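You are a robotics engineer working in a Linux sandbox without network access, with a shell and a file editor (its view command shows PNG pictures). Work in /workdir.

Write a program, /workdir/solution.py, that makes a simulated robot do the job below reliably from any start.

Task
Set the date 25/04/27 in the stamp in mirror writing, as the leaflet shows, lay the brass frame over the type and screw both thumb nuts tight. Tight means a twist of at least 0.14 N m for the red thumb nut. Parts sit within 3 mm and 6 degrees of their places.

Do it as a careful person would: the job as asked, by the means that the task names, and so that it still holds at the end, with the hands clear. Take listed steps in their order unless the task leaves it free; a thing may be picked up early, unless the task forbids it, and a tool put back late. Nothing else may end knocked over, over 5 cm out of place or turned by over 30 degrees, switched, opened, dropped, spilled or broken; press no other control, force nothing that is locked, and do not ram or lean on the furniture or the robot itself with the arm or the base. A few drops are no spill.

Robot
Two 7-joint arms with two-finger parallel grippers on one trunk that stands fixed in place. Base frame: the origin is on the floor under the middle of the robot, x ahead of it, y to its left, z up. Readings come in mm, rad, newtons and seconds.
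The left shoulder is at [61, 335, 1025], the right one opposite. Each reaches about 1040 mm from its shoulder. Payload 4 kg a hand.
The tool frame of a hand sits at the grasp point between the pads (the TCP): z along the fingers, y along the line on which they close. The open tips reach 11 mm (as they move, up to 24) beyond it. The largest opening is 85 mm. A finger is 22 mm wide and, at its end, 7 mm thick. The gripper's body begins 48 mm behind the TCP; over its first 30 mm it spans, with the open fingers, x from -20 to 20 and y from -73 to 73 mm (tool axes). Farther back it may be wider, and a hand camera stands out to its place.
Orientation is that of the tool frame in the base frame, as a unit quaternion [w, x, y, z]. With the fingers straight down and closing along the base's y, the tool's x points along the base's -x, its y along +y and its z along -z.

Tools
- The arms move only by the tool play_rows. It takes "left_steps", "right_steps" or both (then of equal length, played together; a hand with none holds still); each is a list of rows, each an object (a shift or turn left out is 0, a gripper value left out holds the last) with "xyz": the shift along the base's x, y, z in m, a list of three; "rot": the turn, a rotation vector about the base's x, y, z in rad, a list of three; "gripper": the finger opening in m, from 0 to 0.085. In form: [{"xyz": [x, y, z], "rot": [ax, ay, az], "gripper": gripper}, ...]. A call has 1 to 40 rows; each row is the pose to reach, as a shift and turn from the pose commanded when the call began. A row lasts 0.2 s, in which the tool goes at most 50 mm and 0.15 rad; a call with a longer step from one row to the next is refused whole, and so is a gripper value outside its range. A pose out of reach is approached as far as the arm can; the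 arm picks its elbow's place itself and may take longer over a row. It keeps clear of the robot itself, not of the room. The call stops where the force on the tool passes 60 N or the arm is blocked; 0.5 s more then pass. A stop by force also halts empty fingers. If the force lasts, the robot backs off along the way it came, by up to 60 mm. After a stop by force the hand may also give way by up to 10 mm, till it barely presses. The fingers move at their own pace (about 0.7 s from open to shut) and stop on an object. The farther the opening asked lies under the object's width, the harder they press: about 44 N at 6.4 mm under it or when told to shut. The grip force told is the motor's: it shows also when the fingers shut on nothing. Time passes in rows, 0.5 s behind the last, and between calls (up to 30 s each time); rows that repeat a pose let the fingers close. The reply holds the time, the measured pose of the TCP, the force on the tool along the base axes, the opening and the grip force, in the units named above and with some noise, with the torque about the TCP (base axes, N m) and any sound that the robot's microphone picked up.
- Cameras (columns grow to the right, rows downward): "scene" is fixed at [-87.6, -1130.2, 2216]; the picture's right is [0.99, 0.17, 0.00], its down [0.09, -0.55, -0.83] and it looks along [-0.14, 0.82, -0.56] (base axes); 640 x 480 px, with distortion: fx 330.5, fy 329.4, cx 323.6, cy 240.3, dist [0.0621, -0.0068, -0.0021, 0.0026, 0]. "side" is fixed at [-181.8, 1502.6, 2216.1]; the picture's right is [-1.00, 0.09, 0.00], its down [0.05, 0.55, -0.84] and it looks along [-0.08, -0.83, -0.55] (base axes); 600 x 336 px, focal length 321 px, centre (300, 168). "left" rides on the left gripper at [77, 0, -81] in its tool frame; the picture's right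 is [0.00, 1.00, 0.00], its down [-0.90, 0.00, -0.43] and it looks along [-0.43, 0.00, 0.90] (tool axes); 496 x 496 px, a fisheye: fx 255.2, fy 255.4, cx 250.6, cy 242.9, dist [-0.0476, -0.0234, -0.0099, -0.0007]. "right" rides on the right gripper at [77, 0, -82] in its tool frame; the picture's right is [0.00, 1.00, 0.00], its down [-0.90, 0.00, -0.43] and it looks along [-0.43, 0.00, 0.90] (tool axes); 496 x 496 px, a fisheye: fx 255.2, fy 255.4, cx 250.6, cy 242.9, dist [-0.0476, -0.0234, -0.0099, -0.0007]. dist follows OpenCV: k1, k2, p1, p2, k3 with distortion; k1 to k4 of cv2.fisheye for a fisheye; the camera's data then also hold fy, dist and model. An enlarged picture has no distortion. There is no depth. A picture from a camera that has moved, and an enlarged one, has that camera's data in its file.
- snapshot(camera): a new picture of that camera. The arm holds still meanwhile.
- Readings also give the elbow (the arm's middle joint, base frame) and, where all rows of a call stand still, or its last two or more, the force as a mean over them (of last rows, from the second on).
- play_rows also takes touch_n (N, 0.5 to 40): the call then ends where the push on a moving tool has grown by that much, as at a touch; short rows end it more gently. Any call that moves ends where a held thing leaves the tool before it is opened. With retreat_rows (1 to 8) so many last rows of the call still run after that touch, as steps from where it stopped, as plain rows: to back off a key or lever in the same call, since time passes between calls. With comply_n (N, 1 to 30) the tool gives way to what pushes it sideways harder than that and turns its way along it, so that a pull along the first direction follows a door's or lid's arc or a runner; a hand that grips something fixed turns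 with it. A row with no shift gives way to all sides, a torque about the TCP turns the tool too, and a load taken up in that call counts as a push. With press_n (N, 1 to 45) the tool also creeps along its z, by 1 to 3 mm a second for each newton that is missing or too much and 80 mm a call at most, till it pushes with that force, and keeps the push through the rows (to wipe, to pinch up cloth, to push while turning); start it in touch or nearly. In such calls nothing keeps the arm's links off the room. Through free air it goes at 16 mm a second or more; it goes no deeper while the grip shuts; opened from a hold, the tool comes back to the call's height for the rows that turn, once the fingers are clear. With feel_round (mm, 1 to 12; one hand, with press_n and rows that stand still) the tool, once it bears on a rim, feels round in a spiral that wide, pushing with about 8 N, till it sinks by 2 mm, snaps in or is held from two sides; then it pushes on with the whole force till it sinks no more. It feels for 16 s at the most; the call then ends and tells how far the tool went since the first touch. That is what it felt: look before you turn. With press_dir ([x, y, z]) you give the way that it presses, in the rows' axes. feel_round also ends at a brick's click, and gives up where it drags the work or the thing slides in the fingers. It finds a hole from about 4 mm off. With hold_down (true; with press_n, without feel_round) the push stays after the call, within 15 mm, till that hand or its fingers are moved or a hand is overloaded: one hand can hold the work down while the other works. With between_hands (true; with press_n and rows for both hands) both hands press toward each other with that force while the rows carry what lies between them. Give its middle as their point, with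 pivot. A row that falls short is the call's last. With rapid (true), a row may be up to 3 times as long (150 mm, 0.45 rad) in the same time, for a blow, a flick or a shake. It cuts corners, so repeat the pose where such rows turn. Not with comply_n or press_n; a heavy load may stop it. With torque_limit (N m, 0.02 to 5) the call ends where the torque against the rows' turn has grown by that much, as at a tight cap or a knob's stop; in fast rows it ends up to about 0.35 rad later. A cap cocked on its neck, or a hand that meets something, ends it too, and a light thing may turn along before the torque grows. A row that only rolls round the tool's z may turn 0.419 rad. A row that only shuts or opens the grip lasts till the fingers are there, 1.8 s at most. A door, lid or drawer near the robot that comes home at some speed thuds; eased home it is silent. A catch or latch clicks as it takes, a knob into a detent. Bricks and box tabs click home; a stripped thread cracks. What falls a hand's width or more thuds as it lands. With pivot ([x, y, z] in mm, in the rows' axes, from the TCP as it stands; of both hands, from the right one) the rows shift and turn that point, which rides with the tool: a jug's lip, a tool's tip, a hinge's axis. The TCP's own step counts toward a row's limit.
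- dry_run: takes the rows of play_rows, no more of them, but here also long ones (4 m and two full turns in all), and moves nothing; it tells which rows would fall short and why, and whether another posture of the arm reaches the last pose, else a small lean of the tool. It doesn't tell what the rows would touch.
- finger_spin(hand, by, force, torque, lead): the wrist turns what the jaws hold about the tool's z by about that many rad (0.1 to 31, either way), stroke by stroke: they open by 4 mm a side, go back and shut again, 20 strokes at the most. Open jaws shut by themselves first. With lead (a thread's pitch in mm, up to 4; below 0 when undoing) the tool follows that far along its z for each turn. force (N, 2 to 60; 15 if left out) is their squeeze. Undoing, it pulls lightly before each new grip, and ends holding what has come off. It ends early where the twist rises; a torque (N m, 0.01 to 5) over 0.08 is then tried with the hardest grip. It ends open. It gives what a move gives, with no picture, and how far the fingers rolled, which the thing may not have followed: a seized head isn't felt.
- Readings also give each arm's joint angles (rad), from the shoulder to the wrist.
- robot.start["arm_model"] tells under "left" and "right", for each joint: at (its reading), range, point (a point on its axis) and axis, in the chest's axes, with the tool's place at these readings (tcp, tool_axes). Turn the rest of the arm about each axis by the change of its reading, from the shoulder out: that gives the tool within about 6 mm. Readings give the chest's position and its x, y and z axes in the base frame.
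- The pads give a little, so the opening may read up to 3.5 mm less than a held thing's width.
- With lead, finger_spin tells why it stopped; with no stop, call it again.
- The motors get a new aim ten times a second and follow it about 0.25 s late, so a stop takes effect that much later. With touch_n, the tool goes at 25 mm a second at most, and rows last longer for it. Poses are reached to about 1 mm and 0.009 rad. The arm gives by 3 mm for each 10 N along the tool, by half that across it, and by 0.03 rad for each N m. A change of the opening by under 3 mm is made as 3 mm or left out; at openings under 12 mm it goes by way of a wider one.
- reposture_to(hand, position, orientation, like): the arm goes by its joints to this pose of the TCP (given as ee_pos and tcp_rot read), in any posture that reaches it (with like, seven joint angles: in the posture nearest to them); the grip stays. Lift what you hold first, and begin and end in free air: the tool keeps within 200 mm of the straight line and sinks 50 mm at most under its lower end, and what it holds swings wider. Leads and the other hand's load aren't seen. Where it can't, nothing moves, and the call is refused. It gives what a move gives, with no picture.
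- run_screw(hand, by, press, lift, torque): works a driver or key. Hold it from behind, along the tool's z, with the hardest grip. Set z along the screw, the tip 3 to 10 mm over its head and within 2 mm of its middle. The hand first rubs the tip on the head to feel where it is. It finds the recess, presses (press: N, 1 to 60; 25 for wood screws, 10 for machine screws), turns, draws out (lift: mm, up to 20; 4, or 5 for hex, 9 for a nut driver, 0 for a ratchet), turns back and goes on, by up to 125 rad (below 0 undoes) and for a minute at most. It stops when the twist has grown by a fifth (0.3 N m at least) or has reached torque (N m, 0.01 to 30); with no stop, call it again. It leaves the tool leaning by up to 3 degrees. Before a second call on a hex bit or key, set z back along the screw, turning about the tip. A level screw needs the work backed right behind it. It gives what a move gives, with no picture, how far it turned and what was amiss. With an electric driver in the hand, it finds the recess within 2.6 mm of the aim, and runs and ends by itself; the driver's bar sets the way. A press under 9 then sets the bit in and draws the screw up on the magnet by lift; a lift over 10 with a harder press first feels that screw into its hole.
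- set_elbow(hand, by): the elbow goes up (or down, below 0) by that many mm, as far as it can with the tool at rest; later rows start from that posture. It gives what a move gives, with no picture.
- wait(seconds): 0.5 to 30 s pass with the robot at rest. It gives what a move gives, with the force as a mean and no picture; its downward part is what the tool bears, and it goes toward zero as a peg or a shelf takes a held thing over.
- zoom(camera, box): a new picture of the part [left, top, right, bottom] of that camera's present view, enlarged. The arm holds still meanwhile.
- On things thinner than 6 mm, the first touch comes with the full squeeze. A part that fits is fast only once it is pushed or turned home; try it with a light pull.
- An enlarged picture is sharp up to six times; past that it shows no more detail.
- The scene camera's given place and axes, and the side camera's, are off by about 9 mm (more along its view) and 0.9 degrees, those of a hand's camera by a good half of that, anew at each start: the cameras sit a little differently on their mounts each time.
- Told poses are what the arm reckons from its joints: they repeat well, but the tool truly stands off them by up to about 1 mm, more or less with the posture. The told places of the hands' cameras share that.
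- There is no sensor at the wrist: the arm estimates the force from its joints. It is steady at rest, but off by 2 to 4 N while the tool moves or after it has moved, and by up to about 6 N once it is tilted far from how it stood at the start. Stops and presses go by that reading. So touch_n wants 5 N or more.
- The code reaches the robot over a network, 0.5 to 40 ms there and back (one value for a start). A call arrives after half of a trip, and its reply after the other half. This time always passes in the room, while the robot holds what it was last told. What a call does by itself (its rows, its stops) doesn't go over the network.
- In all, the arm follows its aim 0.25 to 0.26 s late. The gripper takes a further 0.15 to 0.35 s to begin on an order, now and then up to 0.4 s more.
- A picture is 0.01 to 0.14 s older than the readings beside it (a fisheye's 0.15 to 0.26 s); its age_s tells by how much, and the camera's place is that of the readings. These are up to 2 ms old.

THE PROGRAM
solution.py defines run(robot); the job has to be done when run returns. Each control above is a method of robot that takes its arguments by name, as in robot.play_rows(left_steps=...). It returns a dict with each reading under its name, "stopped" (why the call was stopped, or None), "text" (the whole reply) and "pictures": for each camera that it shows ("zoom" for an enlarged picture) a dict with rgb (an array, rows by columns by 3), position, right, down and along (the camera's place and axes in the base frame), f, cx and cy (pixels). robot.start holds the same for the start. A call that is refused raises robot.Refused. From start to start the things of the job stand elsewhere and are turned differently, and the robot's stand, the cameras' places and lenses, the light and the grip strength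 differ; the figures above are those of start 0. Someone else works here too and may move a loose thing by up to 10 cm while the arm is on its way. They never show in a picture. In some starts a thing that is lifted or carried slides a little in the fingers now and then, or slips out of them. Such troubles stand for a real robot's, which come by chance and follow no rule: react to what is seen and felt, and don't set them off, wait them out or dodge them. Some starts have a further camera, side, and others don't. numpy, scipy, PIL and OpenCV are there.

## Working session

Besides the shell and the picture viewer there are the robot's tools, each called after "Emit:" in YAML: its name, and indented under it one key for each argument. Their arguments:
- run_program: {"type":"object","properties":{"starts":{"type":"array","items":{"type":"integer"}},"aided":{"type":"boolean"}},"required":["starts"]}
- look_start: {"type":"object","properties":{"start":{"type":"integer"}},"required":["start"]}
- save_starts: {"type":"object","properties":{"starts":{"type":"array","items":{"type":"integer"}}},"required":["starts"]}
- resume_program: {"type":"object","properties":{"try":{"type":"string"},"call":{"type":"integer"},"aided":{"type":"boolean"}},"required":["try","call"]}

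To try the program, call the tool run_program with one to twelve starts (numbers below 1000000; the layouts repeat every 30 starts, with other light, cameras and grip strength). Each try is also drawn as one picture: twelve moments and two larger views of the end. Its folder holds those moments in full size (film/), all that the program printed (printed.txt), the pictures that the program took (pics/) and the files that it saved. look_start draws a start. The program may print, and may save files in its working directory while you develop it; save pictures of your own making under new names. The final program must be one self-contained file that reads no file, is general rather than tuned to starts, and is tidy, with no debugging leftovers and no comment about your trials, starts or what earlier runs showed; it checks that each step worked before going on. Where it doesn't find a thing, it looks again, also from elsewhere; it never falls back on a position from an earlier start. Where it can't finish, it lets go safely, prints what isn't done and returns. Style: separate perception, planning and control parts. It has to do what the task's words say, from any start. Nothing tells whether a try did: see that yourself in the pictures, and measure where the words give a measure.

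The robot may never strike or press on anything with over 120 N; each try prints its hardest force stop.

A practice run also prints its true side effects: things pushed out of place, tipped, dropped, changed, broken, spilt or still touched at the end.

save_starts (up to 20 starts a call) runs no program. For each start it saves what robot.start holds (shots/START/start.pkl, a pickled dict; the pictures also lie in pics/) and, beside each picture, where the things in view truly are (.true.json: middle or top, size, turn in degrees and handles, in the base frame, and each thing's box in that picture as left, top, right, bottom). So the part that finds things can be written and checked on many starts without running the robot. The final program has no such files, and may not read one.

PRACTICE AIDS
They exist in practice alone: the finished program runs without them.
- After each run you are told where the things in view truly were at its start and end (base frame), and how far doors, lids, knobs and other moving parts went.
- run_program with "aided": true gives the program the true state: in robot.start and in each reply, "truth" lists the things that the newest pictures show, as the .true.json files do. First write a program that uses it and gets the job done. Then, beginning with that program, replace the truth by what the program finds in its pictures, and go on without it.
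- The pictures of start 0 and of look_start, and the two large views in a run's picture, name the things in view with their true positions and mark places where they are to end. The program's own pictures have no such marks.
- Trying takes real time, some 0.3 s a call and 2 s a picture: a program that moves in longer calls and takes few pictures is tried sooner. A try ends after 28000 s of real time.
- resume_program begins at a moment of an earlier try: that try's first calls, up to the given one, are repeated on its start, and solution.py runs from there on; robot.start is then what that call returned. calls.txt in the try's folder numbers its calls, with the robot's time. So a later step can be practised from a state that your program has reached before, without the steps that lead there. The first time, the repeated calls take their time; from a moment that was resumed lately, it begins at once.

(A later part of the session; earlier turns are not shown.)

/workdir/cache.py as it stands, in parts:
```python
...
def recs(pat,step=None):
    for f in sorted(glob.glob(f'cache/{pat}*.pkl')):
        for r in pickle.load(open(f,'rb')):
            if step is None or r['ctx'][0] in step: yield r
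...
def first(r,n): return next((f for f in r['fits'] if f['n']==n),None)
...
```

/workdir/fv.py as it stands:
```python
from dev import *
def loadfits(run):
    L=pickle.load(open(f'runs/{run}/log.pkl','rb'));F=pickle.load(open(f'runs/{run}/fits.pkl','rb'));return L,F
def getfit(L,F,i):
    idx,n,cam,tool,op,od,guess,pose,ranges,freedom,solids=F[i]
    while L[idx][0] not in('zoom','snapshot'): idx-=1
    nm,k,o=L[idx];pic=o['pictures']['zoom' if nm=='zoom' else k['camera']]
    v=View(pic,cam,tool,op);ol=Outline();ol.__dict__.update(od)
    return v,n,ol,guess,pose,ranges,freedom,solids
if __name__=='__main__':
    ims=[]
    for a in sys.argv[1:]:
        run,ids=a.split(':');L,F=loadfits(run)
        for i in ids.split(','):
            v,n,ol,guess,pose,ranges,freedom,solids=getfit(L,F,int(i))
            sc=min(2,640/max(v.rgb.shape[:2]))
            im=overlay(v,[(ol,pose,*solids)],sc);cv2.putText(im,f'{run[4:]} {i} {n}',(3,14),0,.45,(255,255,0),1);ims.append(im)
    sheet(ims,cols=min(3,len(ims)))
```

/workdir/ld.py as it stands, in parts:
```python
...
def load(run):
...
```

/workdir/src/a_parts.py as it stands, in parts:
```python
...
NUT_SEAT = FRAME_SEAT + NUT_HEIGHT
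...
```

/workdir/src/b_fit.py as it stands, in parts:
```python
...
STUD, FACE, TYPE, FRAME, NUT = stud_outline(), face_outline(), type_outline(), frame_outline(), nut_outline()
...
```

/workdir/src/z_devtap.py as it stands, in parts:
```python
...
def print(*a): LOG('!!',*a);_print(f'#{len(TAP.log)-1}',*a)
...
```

```bash
cd /workdir && for r in runs/012_*; do echo "== $r"; grep -B1 "^< lower" $r/log.txt | awk '/^< lower/{ if ($3>3.0) {print prev; print $0} } {prev=$0}' | cut -c1-330; done 2>&1 | head -120
```

```text
== runs/012_start62
  #70 t=109.9 play_rows {'left_steps': 14, 'touch_n': 5.0} p=[754.5, 262.7, 794.9] F=[-0.8, -1.8, 1.4] T=[0.41, -0.13, 0.01] w=16.8 g=21.2 j=[0.08, 1.2, -0.11, 0.61, 0.13, 1.34, -1.72] stopped in row 10 (left hand): the force on the tool changed by as much as was asked; the commanded pose now lies on the row's line, as far along
< lower 9.561276360563738
  #73 t=113.6 play_rows {'left_steps': 14, 'touch_n': 5.0} p=[754.4, 262.8, 794.5] F=[0.2, -1.3, 1.2] T=[0.4, 0.18, 0.0] w=16.8 g=22.0 j=[0.08, 1.2, -0.11, 0.61, 0.13, 1.34, -1.72] stopped in row 10 (left hand): the force on the tool changed by as much as was asked; the commanded pose now lies on the row's line, as far along as 
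< lower 9.176495207331982
== runs/012_start63
  #108 t=149.7 play_rows {'left_steps': 17, 'touch_n': 5.0} p=[465.3, 560.6, 797.4] F=[1.0, -1.4, 1.0] T=[0.32, 0.14, -0.09] w=16.7 g=36.8 j=[-0.24, 0.72, 0.4, 1.77, -0.33, 0.74, -1.5] stopped in row 8 (left hand): the force on the tool changed by as much as was asked; the commanded pose now lies on the row's line, as far along 
< lower 14.897353644347504
  #111 t=152.9 play_rows {'left_steps': 14, 'touch_n': 5.0} p=[466.3, 559.5, 795.0] F=[1.3, -0.3, -0.2] T=[0.1, 0.16, -0.06] w=16.7 g=36.6 j=[-0.21, 0.73, 0.42, 1.76, -0.32, 0.74, -1.53] stopped in row 7 (left hand): the force on the tool changed by as much as was asked; the commanded pose now lies on the row's line, as far alon
< lower 12.56481862102396
  #126 t=173.8 play_rows {'left_steps': 18, 'touch_n': 5.0} p=[508.9, 512.5, 795.9] F=[1.1, -0.9, -1.5] T=[0.08, 0.08, -0.04] w=36.1 g=36.3 j=[-0.11, 0.74, 0.41, 1.71, -0.37, 0.76, -1.62] stopped in row 7 (left hand): the force on the tool changed by as much as was asked; the commanded pose now lies on the row's line, as far alo
< lower 19.33937974041271
  #267 t=480.2 play_rows {'left_steps': 13, 'touch_n': 5.0} p=[449.6, 580.0, 795.5] F=[1.8, -0.6, -0.6] T=[0.1, 0.24, -0.08] w=19.6 g=37.3 j=[-0.49, 0.68, 0.16, 1.79, -0.22, 0.68, -1.59] stopped in row 10 (left hand): the force on the tool changed by as much as was asked; the commanded pose now lies on the row's line, as far alo
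< lower 4.283965303539617
== runs/012_start64
  #60 t=91.3 play_rows {'left_steps': 15, 'touch_n': 5.0} p=[641.2, 402.4, 798.4] F=[-1.1, -0.9, 0.3] T=[0.36, 0.07, 0.09] w=16.8 g=27.6 j=[0.09, 0.93, 0.41, 1.27, -0.35, 1.03, -2.14] stopped in row 8 (left hand): the force on the tool changed by as much as was asked; the commanded pose now lies on the row's line, as far along a
< lower 11.921872862634473
== runs/012_start66
  #82 t=119.1 play_rows {'right_steps': 14, 'touch_n': 5.0} p=[704.1, -384.2, 795.9] F=[1.8, -2.2, -1.6] T=[0.28, 0.21, 0.12] w=16.8 g=22.8 j=[-0.08, 1.02, 0.04, 1.01, -0.07, 1.09, 0.85] stopped in row 7 (right hand): the force on the tool changed by as much as was asked; the commanded pose now lies on the row's line, as far alo
< lower 13.622140289693675
  #85 t=123.9 play_rows {'right_steps': 14, 'touch_n': 5.0} p=[704.0, -384.2, 785.9] F=[3.0, -1.5, -1.4] T=[0.17, 0.41, 0.01] w=16.8 g=22.7 j=[-0.09, 1.02, 0.04, 1.04, -0.07, 1.04, 0.86] stopped in row 14 (right hand): the force on the tool changed by as much as was asked; the commanded pose now lies on the row's line, as far al
< lower 3.4494945379756246
== runs/012_start68
  #105 t=157.7 play_rows {'left_steps': 17, 'touch_n': 5.0} p=[575.9, 266.7, 800.1] F=[0.5, 1.1, 2.6] T=[-0.03, 0.24, -0.14] w=16.8 g=29.7 j=[0.56, 0.86, 0.67, 1.57, -0.5, 0.91, -1.33] stopped in row 12 (left hand): the force on the tool changed by as much as was asked; the commanded pose now lies on the row's line, as far along
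< lower 9.651666767663187
  #109 t=162.4 play_rows {'left_steps': 13, 'touch_n': 5.0} p=[575.1, 262.4, 803.9] F=[2.2, 0.0, -0.1] T=[0.33, 0.36, 0.03] w=16.8 g=29.7 j=[0.61, 0.87, 0.7, 1.55, -0.46, 0.93, -1.38] stopped in row 8 (left hand): the force on the tool changed by as much as was asked; the commanded pose now lies on the row's line, as far along a
< lower 8.83858542662756
== runs/012_start70
== runs/012_start72
  #121 t=180.4 play_rows {'right_steps': 18, 'touch_n': 5.0} p=[503.0, -606.6, 794.5] F=[0.5, -2.3, -0.9] T=[0.43, 0.17, 0.23] w=35.9 g=39.7 j=[-0.79, 0.83, -0.4, 1.54, 0.4, 0.85, 0.72] stopped in row 9 (right hand): the force on the tool changed by as much as was asked; the commanded pose now lies on the row's line, as far alon
< lower 17.317032090057523
  #124 t=184.0 play_rows {'right_steps': 18, 'touch_n': 5.0} p=[503.4, -606.9, 794.9] F=[-0.4, -0.9, 0.0] T=[0.12, -0.06, 0.08] w=35.9 g=40.1 j=[-0.79, 0.83, -0.4, 1.55, 0.4, 0.85, 0.73] stopped in row 8 (right hand): the force on the tool changed by as much as was asked; the commanded pose now lies on the row's line, as far alo
< lower 17.46264601179871
  #127 t=187.7 play_rows {'right_steps': 18, 'touch_n': 5.0} p=[503.0, -607.1, 794.6] F=[-0.8, -1.7, -0.8] T=[0.3, -0.03, 0.17] w=35.9 g=39.7 j=[-0.79, 0.83, -0.4, 1.55, 0.39, 0.84, 0.72] stopped in row 9 (right hand): the force on the tool changed by as much as was asked; the commanded pose now lies on the row's line, as far al
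< lower 17.03504607971479
  #130 t=191.0 play_rows {'right_steps': 18, 'touch_n': 5.0} p=[504.2, -607.0, 796.7] F=[-2.2, -0.6, 0.8] T=[0.15, -0.27, 0.13] w=35.9 g=39.9 j=[-0.8, 0.82, -0.4, 1.55, 0.39, 0.84, 0.73] stopped in row 7 (right hand): the force on the tool changed by as much as was asked; the commanded pose now lies on the row's line, as far alo
< lower 18.92544348380943
  #133 t=194.4 play_rows {'right_steps': 18, 'touch_n': 5.0} p=[503.6, -606.8, 796.6] F=[-2.0, -0.2, 0.3] T=[-0.05, -0.26, 0.17] w=35.9 g=39.5 j=[-0.8, 0.82, -0.4, 1.56, 0.39, 0.83, 0.73] stopped in row 7 (right hand): the force on the tool changed by as much as was asked; the commanded pose now lies on the row's line, as far al
< lower 18.61423181485293
== runs/012_start74
  #28 t=54.6 play_rows {'left_steps': 14, 'touch_n': 10.0} p=[761.4, 210.4, 765.2] F=[0.2, -1.2, -2.1] T=[0.17, -0.03, -0.11] w=42.8 g=34.8 j=[0.31, 1.31, 0.68, 0.52, -0.67, 1.41, -1.4] stopped in row 11 (left hand): the force on the tool changed by as much as was asked; the commanded pose now lies on the row's line, as far alon
< lower 11.548352091559764
  #127 t=188.9 play_rows {'left_steps': 14, 'touch_n': 5.0} p=[773.5, 274.6, 792.8] F=[0.8, -1.6, -0.8] T=[0.13, 0.04, -0.01] w=16.7 g=41.7 j=[0.19, 1.3, 0.66, 0.44, -0.64, 1.48, -1.35] stopped in row 11 (left hand): the force on the tool changed by as much as was asked; the commanded pose now lies on the row's line, as far alon
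< lower 7.263659224870025
== runs/012_start75
  #19 t=39.8 play_rows {'left_steps': 9, 'touch_n': 10.0} p=[684.8, 5.7, 759.6] F=[-0.9, 0.3, -2.2] T=[0.01, -0.19, 0.12] w=44.8 g=39.2 j=[0.48, 1.26, 0.02, 0.57, -0.02, 1.31, -1.57] stopped in row 8 (left hand): the force on the tool changed by as much as was asked; the commanded pose now lies on the row's line, as far along as
< lower 5.741950920224099
  #34 t=62.8 play_rows {'left_steps': 15, 'touch_n': 5.0} p=[655.7, -49.6, 794.1] F=[-0.2, 0.5, 1.1] T=[0.03, -0.09, 0.12] w=16.6 g=40.2 j=[0.58, 1.23, 0.05, 0.53, -0.04, 1.38, -1.65] stopped in row 11 (left hand): the force on the tool changed by as much as was asked; the commanded pose now lies on the row's line, as far along 
< lower 8.8316061943558
  #37 t=67.0 play_rows {'left_steps': 15, 'touch_n': 5.0} p=[655.3, -49.3, 793.2] F=[-0.7, -0.1, -0.2] T=[0.09, -0.2, 0.12] w=16.6 g=40.0 j=[0.58, 1.24, 0.06, 0.53, -0.04, 1.38, -1.66] stopped in row 12 (left hand): the force on the tool changed by as much as was asked; the commanded pose now lies on the row's line, as far along
< lower 7.721261617346727
  #180 t=269.8 play_rows {'left_steps': 7, 'touch_n': 5.0} p=[627.6, 90.6, 746.5] F=[0.2, -1.1, 0.7] T=[0.07, 0.01, 0.26] w=35.9 g=39.2 j=[0.44, 1.02, 0.1, 1.19, -0.13, 0.92, -0.76] stopped in row 5 (left hand): the force on the tool changed by as much as was asked; the commanded pose now lies on the row's line, as far along as 
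< lower 5.451363356818661
== runs/012_start76
  #83 t=125.8 play_rows {'right_steps': 15, 'touch_n': 5.0} p=[661.8, -539.3, 789.1] F=[-0.7, 0.0, 2.0] T=[-0.07, 0.1, -0.01] w=16.8 g=33.9 j=[-0.31, 1.18, -0.2, 0.72, 0.36, 1.44, 0.7] stopped in row 15 (right hand): the force on the tool changed by as much as was asked; the commanded pose now lies on the row's line, as far alon
< lower 3.1795361786513467
== runs/012_start77
  #108 t=159.9 play_rows {'left_steps': 14, 'touch_n': 5.0} p=[531.5, 411.7, 795.3] F=[0.8, 1.2, 1.8] T=[-0.22, 0.09, 0.16] w=16.8 g=29.7 j=[0.19, 0.77, 0.57, 1.72, -0.53, 0.82, -2.26] stopped in row 9 (left hand): the force on the tool changed by as much as was asked; the commanded pose now lies on the row's line, as far along 
< lower 8.975812820871056
  #123 t=180.1 play_rows {'left_steps': 18, 'touch_n': 5.0} p=[595.6, 395.2, 796.2] F=[0.2, 1.4, 1.9] T=[-0.27, 0.04, 0.04] w=36.0 g=29.1 j=[0.21, 0.87, 0.58, 1.5, -0.54, 0.95, -2.34] stopped in row 8 (left hand): the force on the tool changed by as much as was asked; the commanded pose now lies on the row's line, as far along a
< lower 18.790518707367937
  #126 t=183.6 play_rows {'left_steps': 18, 'touch_n': 5.0} p=[595.8, 395.1, 795.1] F=[0.0, 0.8, -1.2] T=[-0.17, 0.05, 0.0] w=36.0 g=29.6 j=[0.21, 0.87, 0.59, 1.5, -0.55, 0.94, -2.35] stopped in row 8 (left hand): the force on the tool changed by as much as was asked; the commanded pose now lies on the row's line, as far along a
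< lower 17.83461583662313
== runs/012_start79
  #61 t=89.4 play_rows {'right_steps': 17, 'touch_n': 5.0} p=[639.0, -404.5, 795.0] F=[0.5, 0.0, 2.3] T=[0.09, -0.06, 0.09] w=16.9 g=32.2 j=[-0.37, 0.94, -0.45, 1.3, 0.41, 0.98, 0.87] stopped in row 10 (right hand): the force on the tool changed by as much as was asked; the commanded pose now lies on the row's line, as far along
< lower 10.974011922236514
  #64 t=92.4 play_rows {'right_steps': 14, 'touch_n': 5.0} p=[638.4, -406.2, 799.1] F=[-0.4, -0.1, 2.1] T=[-0.05, -0.04, -0.08] w=16.9 g=31.6 j=[-0.39, 0.94, -0.46, 1.31, 0.4, 0.97, 0.88] stopped in row 6 (right hand): the force on the tool changed by as much as was asked; the commanded pose now lies on the row's line, as far al
< lower 15.078498399400246
  #67 t=96.7 play_rows {'right_steps': 14, 'touch_n': 5.0} p=[640.6, -401.8, 793.7] F=[-1.5, -2.6, 1.3] T=[0.39, -0.28, -0.01] w=16.9 g=32.2 j=[-0.16, 1.01, -0.32, 1.13, 0.5, 1.21, 0.75] stopped in row 12 (right hand): the force on the tool changed by as much as was asked; the commanded pose now lies on the row's line, as far al
< lower 5.721016104876412
```

```bash
cd /workdir && cat runs/013_start70/printed.txt | cut -c1-200 | head -70; cat t12.py
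```

```text
#3 gap 1 1.37 [ 609.7  -483.48  754.38 -125.48]
#6 gap -1 1.27 [ 610.05 -483.4   754.37 -125.49]
#10 end -1 sw 1.2 w 20.9 20.9 dz 9.3 Fz 13.4 T 0.09 0.13 0.09 held 0.00 0.04  
#14 end -1 sw 1.2 w 19.9 19.7 dz 8.3 Fz 11.8 T 0.13 0.02 0.13 held 0.00 -0.11  
#18 end -1 sw 1.2 w 20.9 19.9 dz 7.6 Fz 12.2 T -0.01 0.11 0.22 held -0.23 -0.11  
#21 gap -1 1.13 [ 610.01 -482.34  754.26 -125.27]
#25 end -1 sw 1.2 w 20.9 19.7 dz 6.3 Fz 7.0 T 0.37 0.3 0.22 held 0.15 0.08  
#29 end -1 sw 1.2 w 20.9 19.7 dz 6.3 Fz 7.3 T 0.19 0.31 0.03 held 0.16 0.28  
#31 Traceback (most recent call last):
  File "solution.py", line 1594, in run
    try: globals().get('RESUME',_run)(TAP)
         ~~~~~~~~~~~~~~~~~~~~~~~~~~~~^^^^^
  File "solution.py", line 1606, in RESUME
    experiment(job)
    ~~~~~~~~~~^^^^^
  File "solution.py", line 1629, in experiment
    if i%3==2 or h>.1: gap(end)
                       ~~~^^^^^
  File "solution.py", line 1623, in gap
    g=job.nut_gap(end,b.stroke_yaw(end));print('gap',end,round(g,2),show(b.holder)[[0,1,2,5]])
  File "solution.py", line 1558, in g
    o=f(self,*a,**k)
  File "solution.py", line 1465, in nut_gap
    self.track_stamp(view)
    ~~~~~~~~~~~~~~~~^^^^^^
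  File "solution.py", line 1277, in track_stamp
    raise Trouble("the holder is no longer where it was")
<run_path>.Trouble: the holder is no longer where it was

import re,glob,numpy as np,collections
R=re.compile(r"#(\d+) t=([\d.]+) play_rows (\{.*?\}) p=(\[.*?\]) F=(\[.*?\]) T=(\[.*?\]) w=([\d.]+) g=([\d.]+) j=\[.*?\](.*)")
st=collections.defaultdict(list)
for f in sorted(glob.glob('runs/01[23]*/log.txt')):
    C=[];tight=False
    for l in open(f):
        if l.startswith('> tighten'):tight=True
        m=R.search(l)
        if m: C.append((int(m[1]),float(m[2]),eval(m[3]),np.array(eval(m[4])),np.array(eval(m[5])),np.array(eval(m[6])),float(m[7]),m[9],tight))
    for a,b in zip(C,C[1:]):
        if list(b[2].values())==[1] and b[6]>a[6]+3:
            key=(a[2].get('torque_limit'),a[2].get('touch_n'),bool(a[7].strip()),a[8])
            st[key].append((np.linalg.norm(b[3]-a[3]),a[5][2]-b[5][2],np.linalg.norm((a[5]-b[5])[:2]),a[4][2]-b[4][2],b[1]-a[1]))
for k,v in st.items():
    v=np.array(v);s=v[:,0]<0.25
    print(k,len(v),'still',s.sum(),'dT still',np.percentile(v[s,1],[0,5,50,95,100]).round(2) if s.any() else '','dF',np.percentile(v[s,3],[5,50,95]).round(1) if s.any() else '','| moved dT',np.percentile(v[~s,1],[5,50,95]).round(2) if (~s).any() else '', 'dF',np.percentile(v[~s,3],[5,50,95]).round(1) if (~s).any() else '')
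```

```bash
cd /workdir && ls pics | tail -20; ls runs/012_start70 runs/012_start70/pics | head -30; grep -n "pick_frame" -A8 runs/012_start70/log.txt | cut -c1-200 | head -20
```

```text
m.png
m2.png
m3.png
m4.png
runs/012_start70:
calls.txt
film
film.png
fits.pkl
log.pkl
log.txt
pics
printed.txt
solution.py

runs/012_start70/pics:
000_left.json
000_left.png
000_right.json
000_right.png
000_scene.json
000_scene.png
000_side.json
000_side.png
005_zoom.json
005_zoom.png
006_zoom.json
006_zoom.png
008_right.json
008_right.png
011_right.json
011_right.png
013_right.json
013_right.png
262:> pick_frame []
263-  #113 t=161.5 play_rows {'right_steps': 12} p=[437.0, -472.6, 795.9] F=[-2.4, -1.5, 1.3] T=[0.15, -0.17, 0.1] w=44.9 g=0.0 j=[-0.8, 0.71, -0.64, 1.97, 0.66, 0.69, 0.77] 
264-  #114 zoom {'camera': 'right', 'box': [207, 67, 308, 323]}
265-    fit58 FRAME [ 438.44 -471.46  735.04    0.      0.   -121.82] d [-1.51  0.23  0.04  0.    0.   -0.55] q=0.85 n=158
266-  #115 t=164.1 play_rows {'right_steps': 10, 'touch_n': 14.0} p=[438.4, -471.3, 750.7] F=[-1.8, -2.5, 1.5] T=[0.12, -0.27, 0.0] w=44.9 g=0.1 j=[-0.73, 0.79, -0.54, 1.99, 0.74, 0.57, 0.69] 
267-  #116 t=165.9 play_rows {'right_steps': 1} p=[438.4, -471.4, 751.4] F=[-1.2, -1.7, 0.4] T=[-0.03, -0.23, 0.08] w=36.0 g=35.1 j=[-0.73, 0.79, -0.54, 1.99, 0.74, 0.57, 0.69] 
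268-> align [35.0]
269-  #117 t=169.1 play_rows {'right_steps': 13} p=[608.6, -483.1, 813.5] F=[-1.3, -0.5, -1.4] T=[0.06, -0.08, -0.04] w=36.0 g=35.7 j=[-0.59, 0.94, -0.63, 1.34, 0.58, 1.04, 0.83] 
270-  #118 zoom {'camera': 'right', 'box': [191, 52, 324, 339]}
```

```bash
cd /workdir && python3 t12.py; sed -e 's/ j=\[[^]]*\]//' runs/013_start70/log.txt | cut -c1-200 | sed -n 8,50p
```

```text
(None, 10.0, False, False) 1 still 0 dT still  dF  | moved dT [0.06 0.06 0.06] dF [6.4 6.4 6.4]
(None, 5.0, False, False) 64 still 7 dT still [-0.04 -0.03  0.    0.01  0.01] dF [-0.1  3.7  4.1] | moved dT [-0.09  0.02  0.15] dF [-0.2  2.7  4.2]
(None, 5.0, True, False) 50 still 43 dT still [-0.05 -0.01  0.    0.02  0.03] dF [0.1 0.3 0.6] | moved dT [-0.01  0.    0.07] dF [-0.9  0.5  1.1]
(0.28, None, False, False) 340 still 101 dT still [-0.02 -0.01  0.02  0.04  0.05] dF [3.4 3.9 4.5] | moved dT [-0.17  0.    0.15] dF [1.3 2.8 4.4]
(0.28, None, True, False) 10 still 10 dT still [-0.03 -0.02  0.01  0.06  0.09] dF [0.  0.  0.5] | moved dT  dF 
(0.28, None, True, True) 37 still 33 dT still [-0.19 -0.11 -0.01  0.03  0.05] dF [0.  0.3 0.7] | moved dT [-0.13 -0.1  -0.05] dF [0.1 0.4 0.5]
(2.0, None, False, True) 11 still 7 dT still [-0.06 -0.06 -0.04  0.    0.01] dF [1.4 4.1 5.2] | moved dT [-0.24 -0.16 -0.08] dF [2.9 3.5 5. ]
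(0.28, None, False, True) 83 still 69 dT still [-0.02 -0.01  0.03  0.15  0.27] dF [3.7 5.  7.5] | moved dT [-0.13 -0.    0.1 ] dF [2.6 4.  5.7]
(None, 10.0, True, False) 4 still 2 dT still [-0.03 -0.02  0.04  0.11  0.12] dF [-1.7 -0.8  0.2] | moved dT [-0.01  0.04  0.1 ] dF [-2.8 -2.2 -1.7]
(None, None, False, True) 2 still 1 dT still [0. 0. 0. 0. 0.] dF [-0.2 -0.2 -0.2] | moved dT [0.02 0.02 0.02] dF [3.6 3.6 3.6]
(None, None, False, False) 7 still 0 dT still  dF  | moved dT [-0.11  0.03  0.22] dF [-1.7 -0.3  4. ]
!! gap 1 1.37 [ 609.7  -483.48  754.38 -125.48]
> nut_gap [-1, np.float64(4.093101312179279)]
  #4 t=695.6 play_rows {'right_steps': 12} p=[663.4, -408.0, 810.1] F=[0.6, -0.4, -1.3] T=[0.12, -0.14, 0.24] w=26.4 g=0.1 
  #5 zoom {'camera': 'right', 'box': [204, 188, 309, 317]}
    fit2 STAMP [ 610.05 -483.4   754.37    0.      0.   -125.49] d [-0.27  0.24 -0.02 -0.   -0.   -0.01] q=1.00 n=36
    fit3 NUT [ 661.31 -411.16  775.14    0.      0.   -125.49] d [ 0.42 -0.21 -1.73 -0.    0.   -0.  ] q=0.75 n=60
  #6 t=697.2 play_rows {'right_steps': 5, 'touch_n': 14.0} p=[664.1, -407.1, 791.3] F=[0.6, -1.6, 0.1] T=[0.09, 0.11, 0.25] w=26.4 g=0.1 
< nut_gap 1.2704050645777443
!! gap -1 1.27 [ 610.05 -483.4   754.37 -125.49]
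  #7 t=700.0 play_rows {'right_steps': 8} p=[661.7, -407.1, 792.1] F=[-0.7, -1.2, 0.3] T=[0.2, 0.08, 0.12] w=20.9 g=36.1 
  #8 t=703.7 play_rows {'right_steps': 16, 'torque_limit': 1.0} p=[666.2, -409.9, 792.0] F=[-5.1, -0.1, 11.9] T=[-0.25, -0.02, 0.09] w=20.9 g=35.7 
  #9 t=704.7 play_rows {'right_steps': 2} p=[665.9, -409.7, 792.0] F=[-0.2, -0.5, -1.5] T=[-0.3, -0.24, 0.13] w=20.9 g=36.2 
  #10 t=705.8 play_rows {'right_steps': 1} p=[665.5, -409.2, 792.1] F=[-0.8, -0.3, -1.5] T=[-0.1, -0.12, 0.09] w=26.9 g=0.0 
!! end -1 sw 1.2 w 20.9 20.9 dz 9.3 Fz 13.4 T 0.09 0.13 0.09 held 0.00 0.04  
  #11 t=709.4 play_rows {'right_steps': 12} p=[661.6, -406.8, 791.6] F=[-3.7, 0.6, 1.9] T=[-0.1, -0.06, 0.01] w=19.9 g=35.9 
  #12 t=713.1 play_rows {'right_steps': 16, 'torque_limit': 1.0} p=[666.0, -409.8, 791.0] F=[-7.0, -1.6, 11.9] T=[-0.06, -0.24, 0.13] w=19.7 g=35.9 
  #13 t=714.8 play_rows {'right_steps': 2} p=[665.2, -409.5, 791.6] F=[-1.6, -2.4, -0.5] T=[0.14, -0.41, 0.02] w=19.7 g=35.9 
  #14 t=717.0 play_rows {'right_steps': 1} p=[665.4, -409.7, 791.8] F=[-0.6, -1.5, 0.1] T=[0.09, -0.15, 0.13] w=27.6 g=0.1 
!! end -1 sw 1.2 w 19.9 19.7 dz 8.3 Fz 11.8 T 0.13 0.02 0.13 held 0.00 -0.11  
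  #15 t=720.5 play_rows {'right_steps': 12} p=[661.7, -406.6, 792.4] F=[0.6, -0.3, -0.2] T=[-0.19, 0.18, 0.12] w=20.9 g=35.9 
  #16 t=724.2 play_rows {'right_steps': 16, 'torque_limit': 1.0} p=[666.9, -409.1, 790.3] F=[-5.1, -0.4, 11.8] T=[-0.09, -0.37, -0.01] w=19.9 g=35.9 
  #17 t=725.9 play_rows {'right_steps': 2} p=[665.3, -409.0, 791.9] F=[-1.2, -1.6, -0.7] T=[0.38, -0.13, 0.11] w=19.7 g=35.7 
  #18 t=727.8 play_rows {'right_steps': 1} p=[665.8, -409.6, 791.7] F=[-1.7, -2.4, -0.4] T=[0.43, -0.19, 0.22] w=26.9 g=0.0 
!! end -1 sw 1.2 w 20.9 19.9 dz 7.6 Fz 12.2 T -0.01 0.11 0.22 held -0.23 -0.11  
> nut_gap [-1, np.float64(4.092950091515936)]
  #19 t=730.7 play_rows {'right_steps': 12} p=[664.3, -407.4, 810.3] F=[-1.3, -0.6, 0.5] T=[-0.04, -0.1, 0.17] w=26.9 g=0.1 
  #20 zoom {'camera': 'right', 'box': [205, 189, 309, 318]}
    fit4 STAMP [ 610.01 -482.34  754.26    0.      0.   -125.27] d [-0.84 -0.65 -0.1  -0.   -0.    0.22] q=1.00 n=46
    fit5 NUT [ 661.53 -410.4   774.89    0.      0.   -125.27] d [ 0.53  0.52 -1.87  0.    0.    0.  ] q=0.80 n=60
  #21 t=732.3 play_rows {'right_steps': 5, 'touch_n': 14.0} p=[663.3, -406.4, 791.7] F=[-0.8, -0.8, 1.6] T=[0.07, -0.02, -0.11] w=26.9 g=0.0 
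< nut_gap 1.1286886585621687
!! gap -1 1.13 [ 610.01 -482.34  754.26 -125.27]
  #22 t=735.1 play_rows {'right_steps': 8} p=[661.5, -405.2, 791.7] F=[-0.1, 0.5, -0.6] T=[-0.16, 0.08, 0.2] w=20.9 g=35.9 
  #23 t=738.8 play_rows {'right_steps': 16, 'torque_limit': 1.0} p=[666.7, -408.5, 788.9] F=[-2.5, -1.1, 8.9] T=[-0.08, -0.35, 0.37] w=19.7 g=35.6 
  #24 t=740.5 play_rows {'right_steps': 2} p=[666.2, -408.1, 792.2] F=[-2.0, -1.6, -0.1] T=[0.06, -0.44, 0.3] w=19.7 g=36.0 
  #25 t=742.4 play_rows {'right_steps': 1} p=[665.3, -407.7, 791.2] F=[-1.5, -1.1, 1.9] T=[0.05, -0.18, 0.22] w=26.9 g=0.0 
!! end -1 sw 1.2 w 20.9 19.7 dz 6.3 Fz 7.0 T 0.37 0.3 0.22 held 0.15 0.08  
  #26 t=746.0 play_rows {'right_steps': 12} p=[661.0, -405.2, 791.3] F=[-0.4, 0.1, 0.1] T=[-0.13, 0.05, 0.14] w=20.9 g=35.5 
  #27 t=749.8 play_rows {'right_steps': 16, 'torque_limit': 1.0} p=[667.9, -407.2, 788.9] F=[1.3, 1.2, 7.8] T=[-0.08, 0.01, 0.19] w=19.7 g=36.0 
  #28 t=751.4 play_rows {'right_steps': 2} p=[665.5, -407.6, 791.6] F=[-0.6, -1.9, -0.6] T=[0.16, -0.13, 0.31] w=19.7 g=35.5 
  #29 t=753.3 play_rows {'right_steps': 1} p=[665.7, -408.2, 792.1] F=[0.0, -1.2, 0.5] T=[-0.05, 0.1, 0.03] w=26.9 g=0.0 
!! end -1 sw 1.2 w 20.9 19.7 dz 6.3 Fz 7.3 T 0.19 0.31 0.03 held 0.16 0.28  
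> nut_gap [-1, np.float64(4.096780861764822)]
```

View /workdir/runs/012_start70/pics/114_zoom.png

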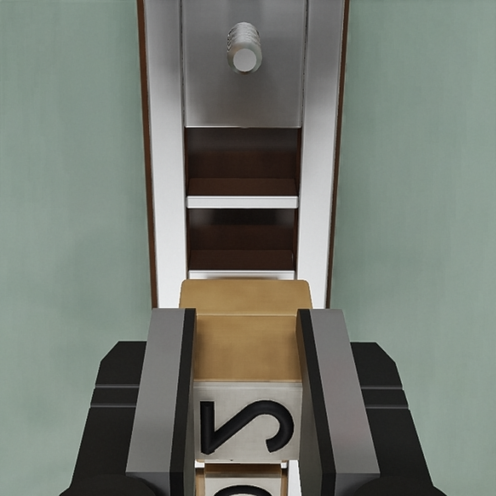

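```bash
cd /workdir && python3 fv.py 012_start70:58,59,61,62 012_start72:60,61 && grep -n "fit6[0-9]\|fit5[89]" runs/012_start72/log.txt | cut -c1-200
```

```text
253:    fit58 TYPE [ 559.01 -577.16  792.6     0.03   -0.09 -152.69] d [-0.06  0.01  0.08  0.   -0.03 -0.01] q=0.84 n=32
254:    fit59 STAMP [ 502.55 -606.46  754.1    -0.      0.   -152.64] d [ 0.04 -0.03  0.09 -0.    0.   -0.02] q=1.00 n=46
267:    fit60 FRAME [ 415.74 -445.41  734.78    0.      0.   -135.32] d [ 0.36 -0.66 -0.22  0.    0.   -0.01] q=0.86 n=158
273:    fit61 FRAME [ 502.39 -606.09  796.76   -0.02   -0.18 -152.41] d [ 0.02  0.08  0.18 -0.02 -0.02  0.04] q=0.85 n=123
274:    fit62 STAMP [ 502.64 -606.32  753.77   -0.      0.   -152.56] d [-0.14 -0.08 -0.33 -0.    0.    0.09] q=0.75 n=210
275:    fit63 STAMP [ 502.85 -606.21  753.88   -0.      0.   -152.49] d [-0.37 -0.08 -0.22 -0.    0.    0.15] q=0.74 n=210
276:    fit64 STAMP [ 502.64 -606.32  753.7    -0.      0.   -152.54] d [ 0.23 -0.   -0.18 -0.    0.   -0.05] q=0.79 n=210
280:    fit65 FRAME [ 502.46 -606.76  784.35   -0.03   -0.01 -152.42] d [ 0.14  0.01 -0.11 -0.02  0.18 -0.01] q=0.91 n=123
281:    fit66 STAMP [ 502.63 -606.69  753.63   -0.      0.   -152.55] d [ 0.18  0.33 -0.14 -0.    0.    0.01] q=0.66 n=188
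282:    fit67 STAMP [ 502.66 -606.64  753.73   -0.      0.   -152.23] d [ 0.12  0.3  -0.04 -0.    0.    0.33] q=0.60 n=188
283:    fit68 STAMP [ 502.63 -606.68  753.64   -0.      0.   -152.55] d [ 0.05  0.02 -0.09 -0.    0.   -0.33] q=0.65 n=188
290:    fit69 FRAME [ 503.09 -606.84  783.91   -0.26   -0.56 -152.47] d [-0.07 -0.05 -0.13 -0.21 -0.11  0.01] q=0.92 n=123
```

View /workdir/pics/m.png

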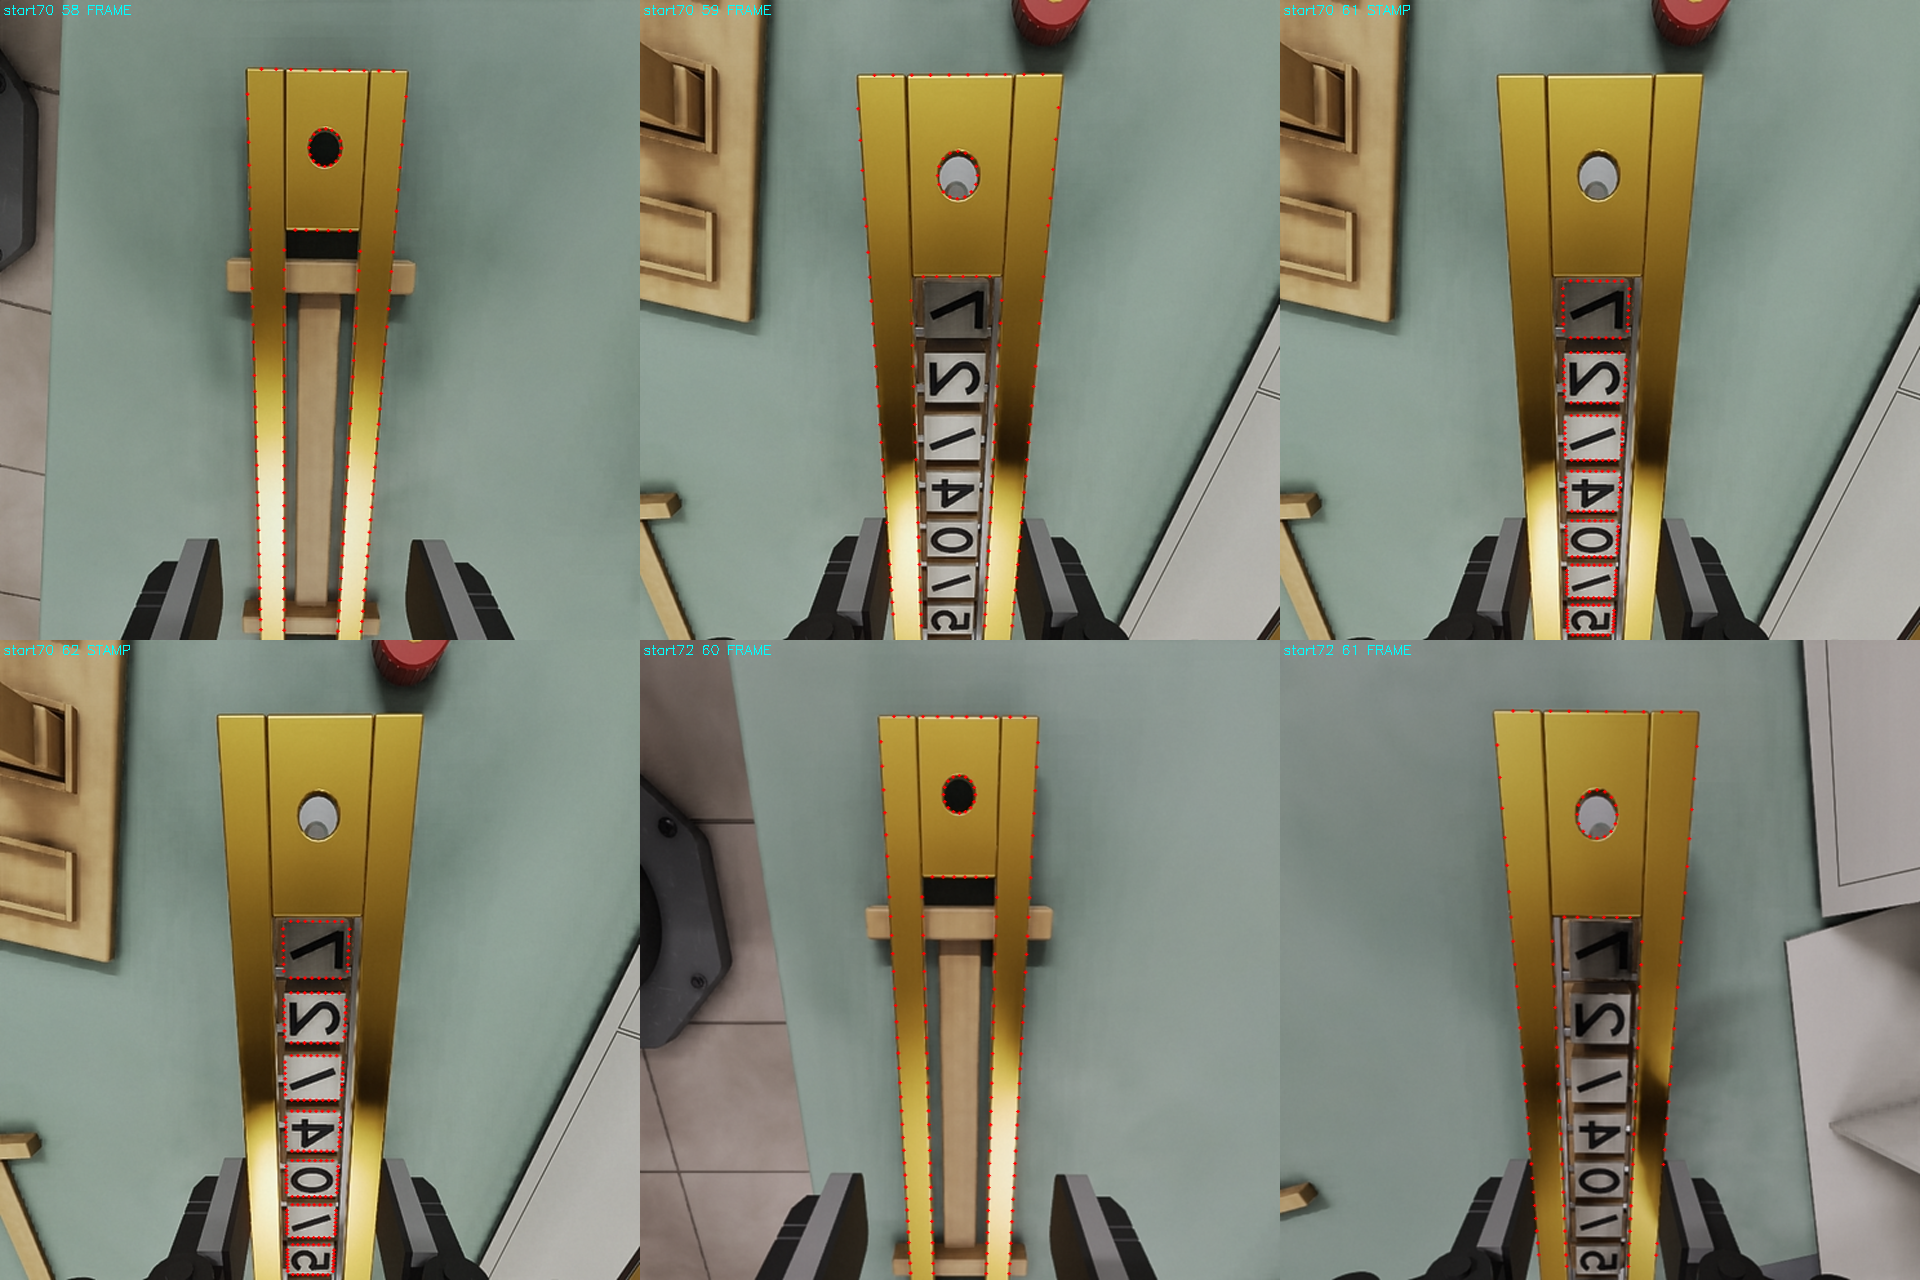

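```bash
cd /workdir && grep -n -A62 "^> tighten" runs/012_start70/log.txt | sed -e 's/ j=\[[^]]*\]//' -e "s/play_rows //" -e 's/stopped in row \([0-9]*\).*/STOP \1/' | grep "#" | cut -c1-170; python3 - <<'E'
import pickle
L=pickle.load(open('/workdir/runs/012_start70/log.pkl','rb'))
for i in range(349,356):
    n,k,o=L[i]
    if n=='play_rows':
        r=k['right_steps'];print(i,len(r),r[0],r[-1]);print(o['text'][-400:] if i==351 else '')
E
```

```text
701-  #347 t=689.2 {'right_steps': 3} p=[664.5, -407.8, 809.8] F=[-1.5, -1.3, 0.4] T=[0.16, -0.26, 0.03] w=26.4 g=0.1 
702-  #348 zoom {'camera': 'right', 'box': [204, 189, 309, 318]}
705-  #349 t=690.9 {'right_steps': 5, 'touch_n': 14.0} p=[664.0, -408.1, 790.8] F=[-1.0, -1.7, 1.0] T=[0.05, 0.07, 0.03] w=26.4 g=0.1 
708-  #350 t=693.8 {'right_steps': 8} p=[661.7, -407.6, 791.6] F=[-1.0, -1.0, 2.0] T=[0.03, 0.17, 0.0] w=20.9 g=35.9 
709-  #351 t=695.2 {'right_steps': 15, 'torque_limit': 0.28} p=[662.4, -407.6, 791.7] F=[0.3, -0.5, -0.5] T=[-0.03, 0.27, -0.04] w=20.9 g=35.7 STOP 5
710-  #352 t=696.3 {'right_steps': 1} p=[662.5, -407.7, 791.7] F=[1.1, -0.7, -0.8] T=[-0.02, 0.28, -0.04] w=26.4 g=0.1 
714-  #353 t=699.8 {'right_steps': 11} p=[666.3, -410.3, 790.9] F=[-0.1, -0.5, 0.3] T=[0.09, 0.02, 0.01] w=20.4 g=35.8 
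715-  #354 t=702.4 {'right_steps': 10, 'torque_limit': 2.0} p=[662.1, -407.1, 791.1] F=[-2.0, -0.5, 3.9] T=[0.04, -0.13, 0.09] w=20.4 g=36.0 
716-  #355 t=703.8 {'right_steps': 1} p=[662.2, -407.4, 788.8] F=[-1.0, 0.2, 0.3] T=[-0.33, -0.22, 0.31] w=27.1 g=0.0 
720-  #356 t=706.7 {'right_steps': 12} p=[555.8, -559.4, 808.6] F=[-1.0, -1.6, 0.4] T=[0.19, -0.31, 0.23] w=27.1 g=0.0 
721-  #357 zoom {'camera': 'right', 'box': [205, 174, 312, 309]}
724-  #358 t=708.4 {'right_steps': 5, 'touch_n': 14.0} p=[556.6, -559.3, 790.9] F=[-1.4, -1.0, 1.1] T=[0.2, -0.32, 0.3] w=27.1 g=0.1 
727-  #359 t=711.1 {'right_steps': 8} p=[558.5, -560.0, 791.2] F=[-1.8, -1.1, -0.4] T=[-0.11, -0.19, 0.27] w=20.9 g=36.3 
728-  #360 t=714.7 {'right_steps': 15, 'torque_limit': 0.28} p=[555.5, -557.5, 791.0] F=[-1.6, -1.9, 4.6] T=[0.23, -0.06, 0.21] w=20.9 g=36.1 
729-  #361 t=716.5 {'right_steps': 1} p=[555.5, -557.5, 791.0] F=[-1.3, -1.8, -0.2] T=[0.18, -0.1, 0.18] w=26.9 g=0.0 
732-  #362 t=720.1 {'right_steps': 12} p=[558.3, -560.4, 791.2] F=[-1.7, -0.9, -0.9] T=[0.17, -0.11, 0.07] w=20.4 g=35.7 
733-  #363 t=724.8 {'right_steps': 15, 'torque_limit': 0.28} p=[554.7, -557.5, 790.6] F=[-0.7, -1.8, 4.6] T=[-0.05, 0.03, 0.02] w=19.7 g=35.7 
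734-  #364 t=726.4 {'right_steps': 1} p=[554.7, -557.5, 790.6] F=[-0.3, -1.3, -0.4] T=[-0.08, 0.0, 0.02] w=26.9 g=0.0 
737-  #365 t=729.9 {'right_steps': 12} p=[558.4, -560.4, 791.0] F=[-0.2, -1.5, -1.2] T=[0.05, -0.04, 0.02] w=20.9 g=35.7 
738-  #366 t=733.6 {'right_steps': 15, 'torque_limit': 0.28} p=[555.8, -559.3, 790.9] F=[-0.9, -0.7, -0.8] T=[0.05, -0.11, 0.29] w=20.9 g=35.9 STOP 11
739-  #367 t=734.7 {'right_steps': 1} p=[555.8, -559.3, 790.9] F=[-0.4, -0.3, -1.1] T=[0.06, -0.09, 0.28] w=26.9 g=0.0 
744-  #368 t=737.7 {'right_steps': 12} p=[664.3, -408.1, 809.5] F=[-0.6, -0.8, 0.5] T=[0.1, -0.24, 0.27] w=26.9 g=0.1 
745-  #369 zoom {'camera': 'right', 'box': [205, 188, 310, 318]}
748-  #370 t=739.3 {'right_steps': 5, 'touch_n': 14.0} p=[665.6, -408.2, 791.1] F=[-1.3, -1.7, 1.8] T=[0.26, -0.13, 0.16] w=26.9 g=0.1 
751-  #371 t=742.1 {'right_steps': 8} p=[663.3, -407.5, 791.8] F=[-0.3, -1.7, 0.6] T=[0.17, 0.2, -0.01] w=20.4 g=36.4 
752-  #372 t=745.0 {'right_steps': 15, 'torque_limit': 0.28} p=[665.4, -407.8, 791.5] F=[-1.8, 0.0, 1.4] T=[-0.1, 0.07, 0.23] w=20.4 g=35.3 STOP 8
753-  #373 t=746.1 {'right_steps': 1} p=[665.4, -407.8, 791.5] F=[-1.2, -0.2, 0.6] T=[-0.06, 0.06, 0.21] w=27.1 g=0.0 
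758-  #374 t=749.1 {'right_steps': 12} p=[558.1, -559.2, 809.4] F=[-1.2, -1.2, -0.6] T=[0.13, -0.04, 0.06] w=27.1 g=0.1 
759-  #375 zoom {'camera': 'right', 'box': [202, 174, 309, 308]}
349 5 {'xyz': [7.384308933183092e-05, -0.00011814362924349098, -0.004574469558500937], 'rot': [6.669199467081359e-05, 3.43780301444946e-05, 7.535032438801364e-05]} {'xyz': [0.0002953723573270963, -0.00047257451697402074, -0.018297878234003976], 'rot': [0.00026678351121135096, 0.00013748196392485902, 0.0003014013056123409]}

350 8 {'xyz': [6.822785438737355e-05, -2.0686517684737283e-05, 4.865102755036332e-05], 'rot': [0.00026671661818433907, 0.00013732846687100478, 3.322814944538091e-16]} {'xyz': [-0.002258258705410526, 0.0007252833411135952, 4.865102755036332e-05], 'rot': [0.00021547759038823602, 0.00021566700636472259, 0.6207053569928368], 'gripper': 0.0}

351 15 {'xyz': [0.0, 0.0, -0.0035], 'rot': [0.0, 0.0, 0.0]} {'xyz': [0.003783317653358722, -0.0027005603921674607, -0.0035], 'rot': [0.0, 0.0, -1.24]}
per_force: 35.7
right_joint angles: [-0.421, 1.054, -0.658, 1.169, 0.635, 1.115, 1.143]
right_elbow: [388.9, -485.2, 1236.0]
right joints allow a turn about the tool's z of: [5.061, -2.094]
chest position: [-0.1, 0.0, 1024.7]
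chest axes: [[1.0, 0.0, 0.0], [0.0, 1.0, 0.0], [0.0, 0.0, 1.0]]
stopped in row 5 (right hand): the torque grew by the amount asked; the commanded pose is now the measured one
352 1 {'xyz': [0.0, 0.0, 0.0], 'rot': [0.0, 0.0, 0.0], 'gripper': 0.027} {'xyz': [0.0, 0.0, 0.0], 'rot': [0.0, 0.0, 0.0], 'gripper': 0.027}

353 11 {'xyz': [0.0003864962284145577, 6.0693360894902074e-05, -0.00057565981633104], 'rot': [0.0012903595802031317, -0.0015284259213568874, 3.0065708622057723e-16]} {'xyz': [0.0034986736578882754, -0.002583207232234656, -0.00057565981633104], 'rot': [0.0003457018544401886, -0.002070595922743148, -1.0714181533770266], 'gripper': 0.0}

354 10 {'xyz': [0.0, 0.0, -0.002], 'rot': [0.0, 0.0, 0.0]} {'xyz': [-0.003783317653358722, 0.0027005603921674607, -0.002], 'rot': [0.0, 0.0, 1.24]}

355 1 {'xyz': [0.0, 0.0, 0.0], 'rot': [0.0, 0.0, 0.0], 'gripper': 0.027} {'xyz': [0.0, 0.0, 0.0], 'rot': [0.0, 0.0, 0.0], 'gripper': 0.027}
```

```bash
cd /workdir && cat dev.py | head -50; cat > t14.py <<'E'
import re,glob,numpy as np,collections
D=collections.defaultdict(list)
for f in sorted(glob.glob('runs/012*/log.txt')):
    fresh=False
    for l in open(f):
        if l.startswith(('> pick_type','> pick_frame','> pick_nut')): fresh=False;picked=True
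        if l.startswith('> align') and picked: fresh=True;picked=False
        m=re.match(r'\s+fit\d+ (TYPE|FRAME|NUT) \[.*?\] d \[(.*?)\] q=([\d.]+)',l)
        if m and fresh:
            D[m[1]].append([*map(float,m[2].split()),float(m[3])]);fresh=False
for k,v in D.items():
    v=np.array(v);g=v[v[:,6]>0.75];print(k,len(v),len(g));print(np.percentile(g,[0,10,50,90,100],axis=0).round(2))
E
python3 t14.py; cat > t15.py <<'E'
from cache import *
out=[]
for r in recs('012',['nut_gap']):
    f=first(r,'NUT');s=[x for x in r['fits'] if x['n']=='STAMP']
    if f and s and r['ctx'][2]<5.5: out.append((r['ctx'][2],f['pose'][2,3]-s[0]['pose'][2,3]-NUT_SEAT-(5.75-r['ctx'][2])))
out=np.array(out)
for a,b in((-1,.5),(.5,3),(3,4.5),(4.5,6)):
    k=(out[:,0]>a)&(out[:,0]<=b);print(a,b,k.sum(),np.percentile(out[k,1],[0,10,50,90,100]).round(2))
E
python3 t15.py
```

```text
import numpy as np,pickle,cv2,glob,sys
np.set_printoptions(suppress=True,linewidth=200,precision=2)
for f in sorted(glob.glob('/workdir/src/[a-h]_*.py')): exec(compile(open(f).read(),f,'exec'))
def told(p): return make_pose(p['position'],np.array([p['right'],p['down'],p['along']]).T)
def zview(n,run,opening=85.2,corr=np.eye(4)):
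    d=pickle.load(open(f'{run}/z_{n}.pkl','rb'));tool=make_pose(d['p'],d['R'])
    return View(d['pic'],tool@corr@np.linalg.inv(tool)@told(d['pic']),tool,opening)
def overlay(view,items,sc=1):
    im=cv2.resize(view.rgb[...,::-1],None,fx=sc,fy=sc,interpolation=cv2.INTER_CUBIC)
    for k,(o,pose,*sol) in enumerate(items):
        P=transform(pose,o.seen_from(transform(np.linalg.inv(pose),view.camera[:3,3])));s=view.sees(P,[(pose,o.boxes),*sol])
        for p in view.project(P[s]): cv2.circle(im,tuple(int(v) for v in ((p+.5)*sc-.5)*16),18,[(0,0,255),(255,0,0),(0,255,0),(255,0,255)][k%4],-1,cv2.LINE_AA,4)
    return im
def sheet(ims,f='pics/m.png',cols=4):
    h=max(i.shape[0] for i in ims);w=max(i.shape[1] for i in ims)
    ims=[cv2.copyMakeBorder(i,0,h-i.shape[0],0,w-i.shape[1],0) for i in ims]
    while len(ims)%cols: ims.append(0*ims[0])
    cv2.imwrite(f,np.vstack([np.hstack(ims[i:i+cols]) for i in range(0,len(ims),cols)]))
def show(p): return np.r_[p[:3,3],np.degrees(Rotation.from_matrix(p[:3,:3]).as_euler('xyz'))]
TYPE 89 62
[[-2.25 -0.14 -0.38 -0.03 -0.54 -0.04  0.76]
 [-0.6  -0.07 -0.09 -0.01 -0.33 -0.02  0.78]
 [-0.16  0.01  0.01  0.   -0.21  0.    0.91]
 [ 0.15  0.07  0.15  0.01  0.15  0.02  0.97]
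 [ 0.37  0.13  0.28  0.03  0.54  0.04  1.  ]]
FRAME 10 10
[[-0.46 -0.23 -0.41 -0.57 -0.5  -0.13  0.8 ]
 [-0.45 -0.21 -0.34 -0.18 -0.46 -0.08  0.84]
 [-0.03 -0.02  0.02 -0.02 -0.04  0.09  0.88]
 [ 0.21  0.11  0.18  0.07  0.36  0.25  0.93]
 [ 0.29  0.16  0.19  0.14  0.57  0.3   0.94]]
NUT 14 0
-1 0.5 15 [-1.2  -0.77 -0.28  0.58  0.9 ]
0.5 3 16 [-0.98 -0.78  0.05  1.03  1.11]
3 4.5 14 [-1.08 -1.07 -0.35  0.64  1.12]
4.5 6 20 [-1.17 -0.5   0.45  0.89  1.13]Traceback (most recent call last):
  File "/workdir/t14.py", line 12, in <module>
    v=np.array(v);g=v[v[:,6]>0.75];print(k,len(v),len(g));print(np.percentile(g,[0,10,50,90,100],axis=0).round(2))
                                                                ~~~~~~~~~~~~~^^^^^^^^^^^^^^^^^^^^^^^^^^^
    return _quantile_unchecked(
        a, q, axis, out, overwrite_input, method, keepdims, weights)
    return _ureduce(a,
                    func=_quantile_ureduce_func,
    ...<5 lines>...
                    overwrite_input=overwrite_input,
                    method=method)
    r = func(a, **kwargs)
    result = _quantile(arr,
                       quantiles=q,
    ...<2 lines>...
                       out=out,
                       weights=wgt)
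    slices_having_nans = np.isnan(arr[-1, ...])
                                  ~~~^^^^^^^^^
IndexError: index -1 is out of bounds for axis 0 with size 0
```

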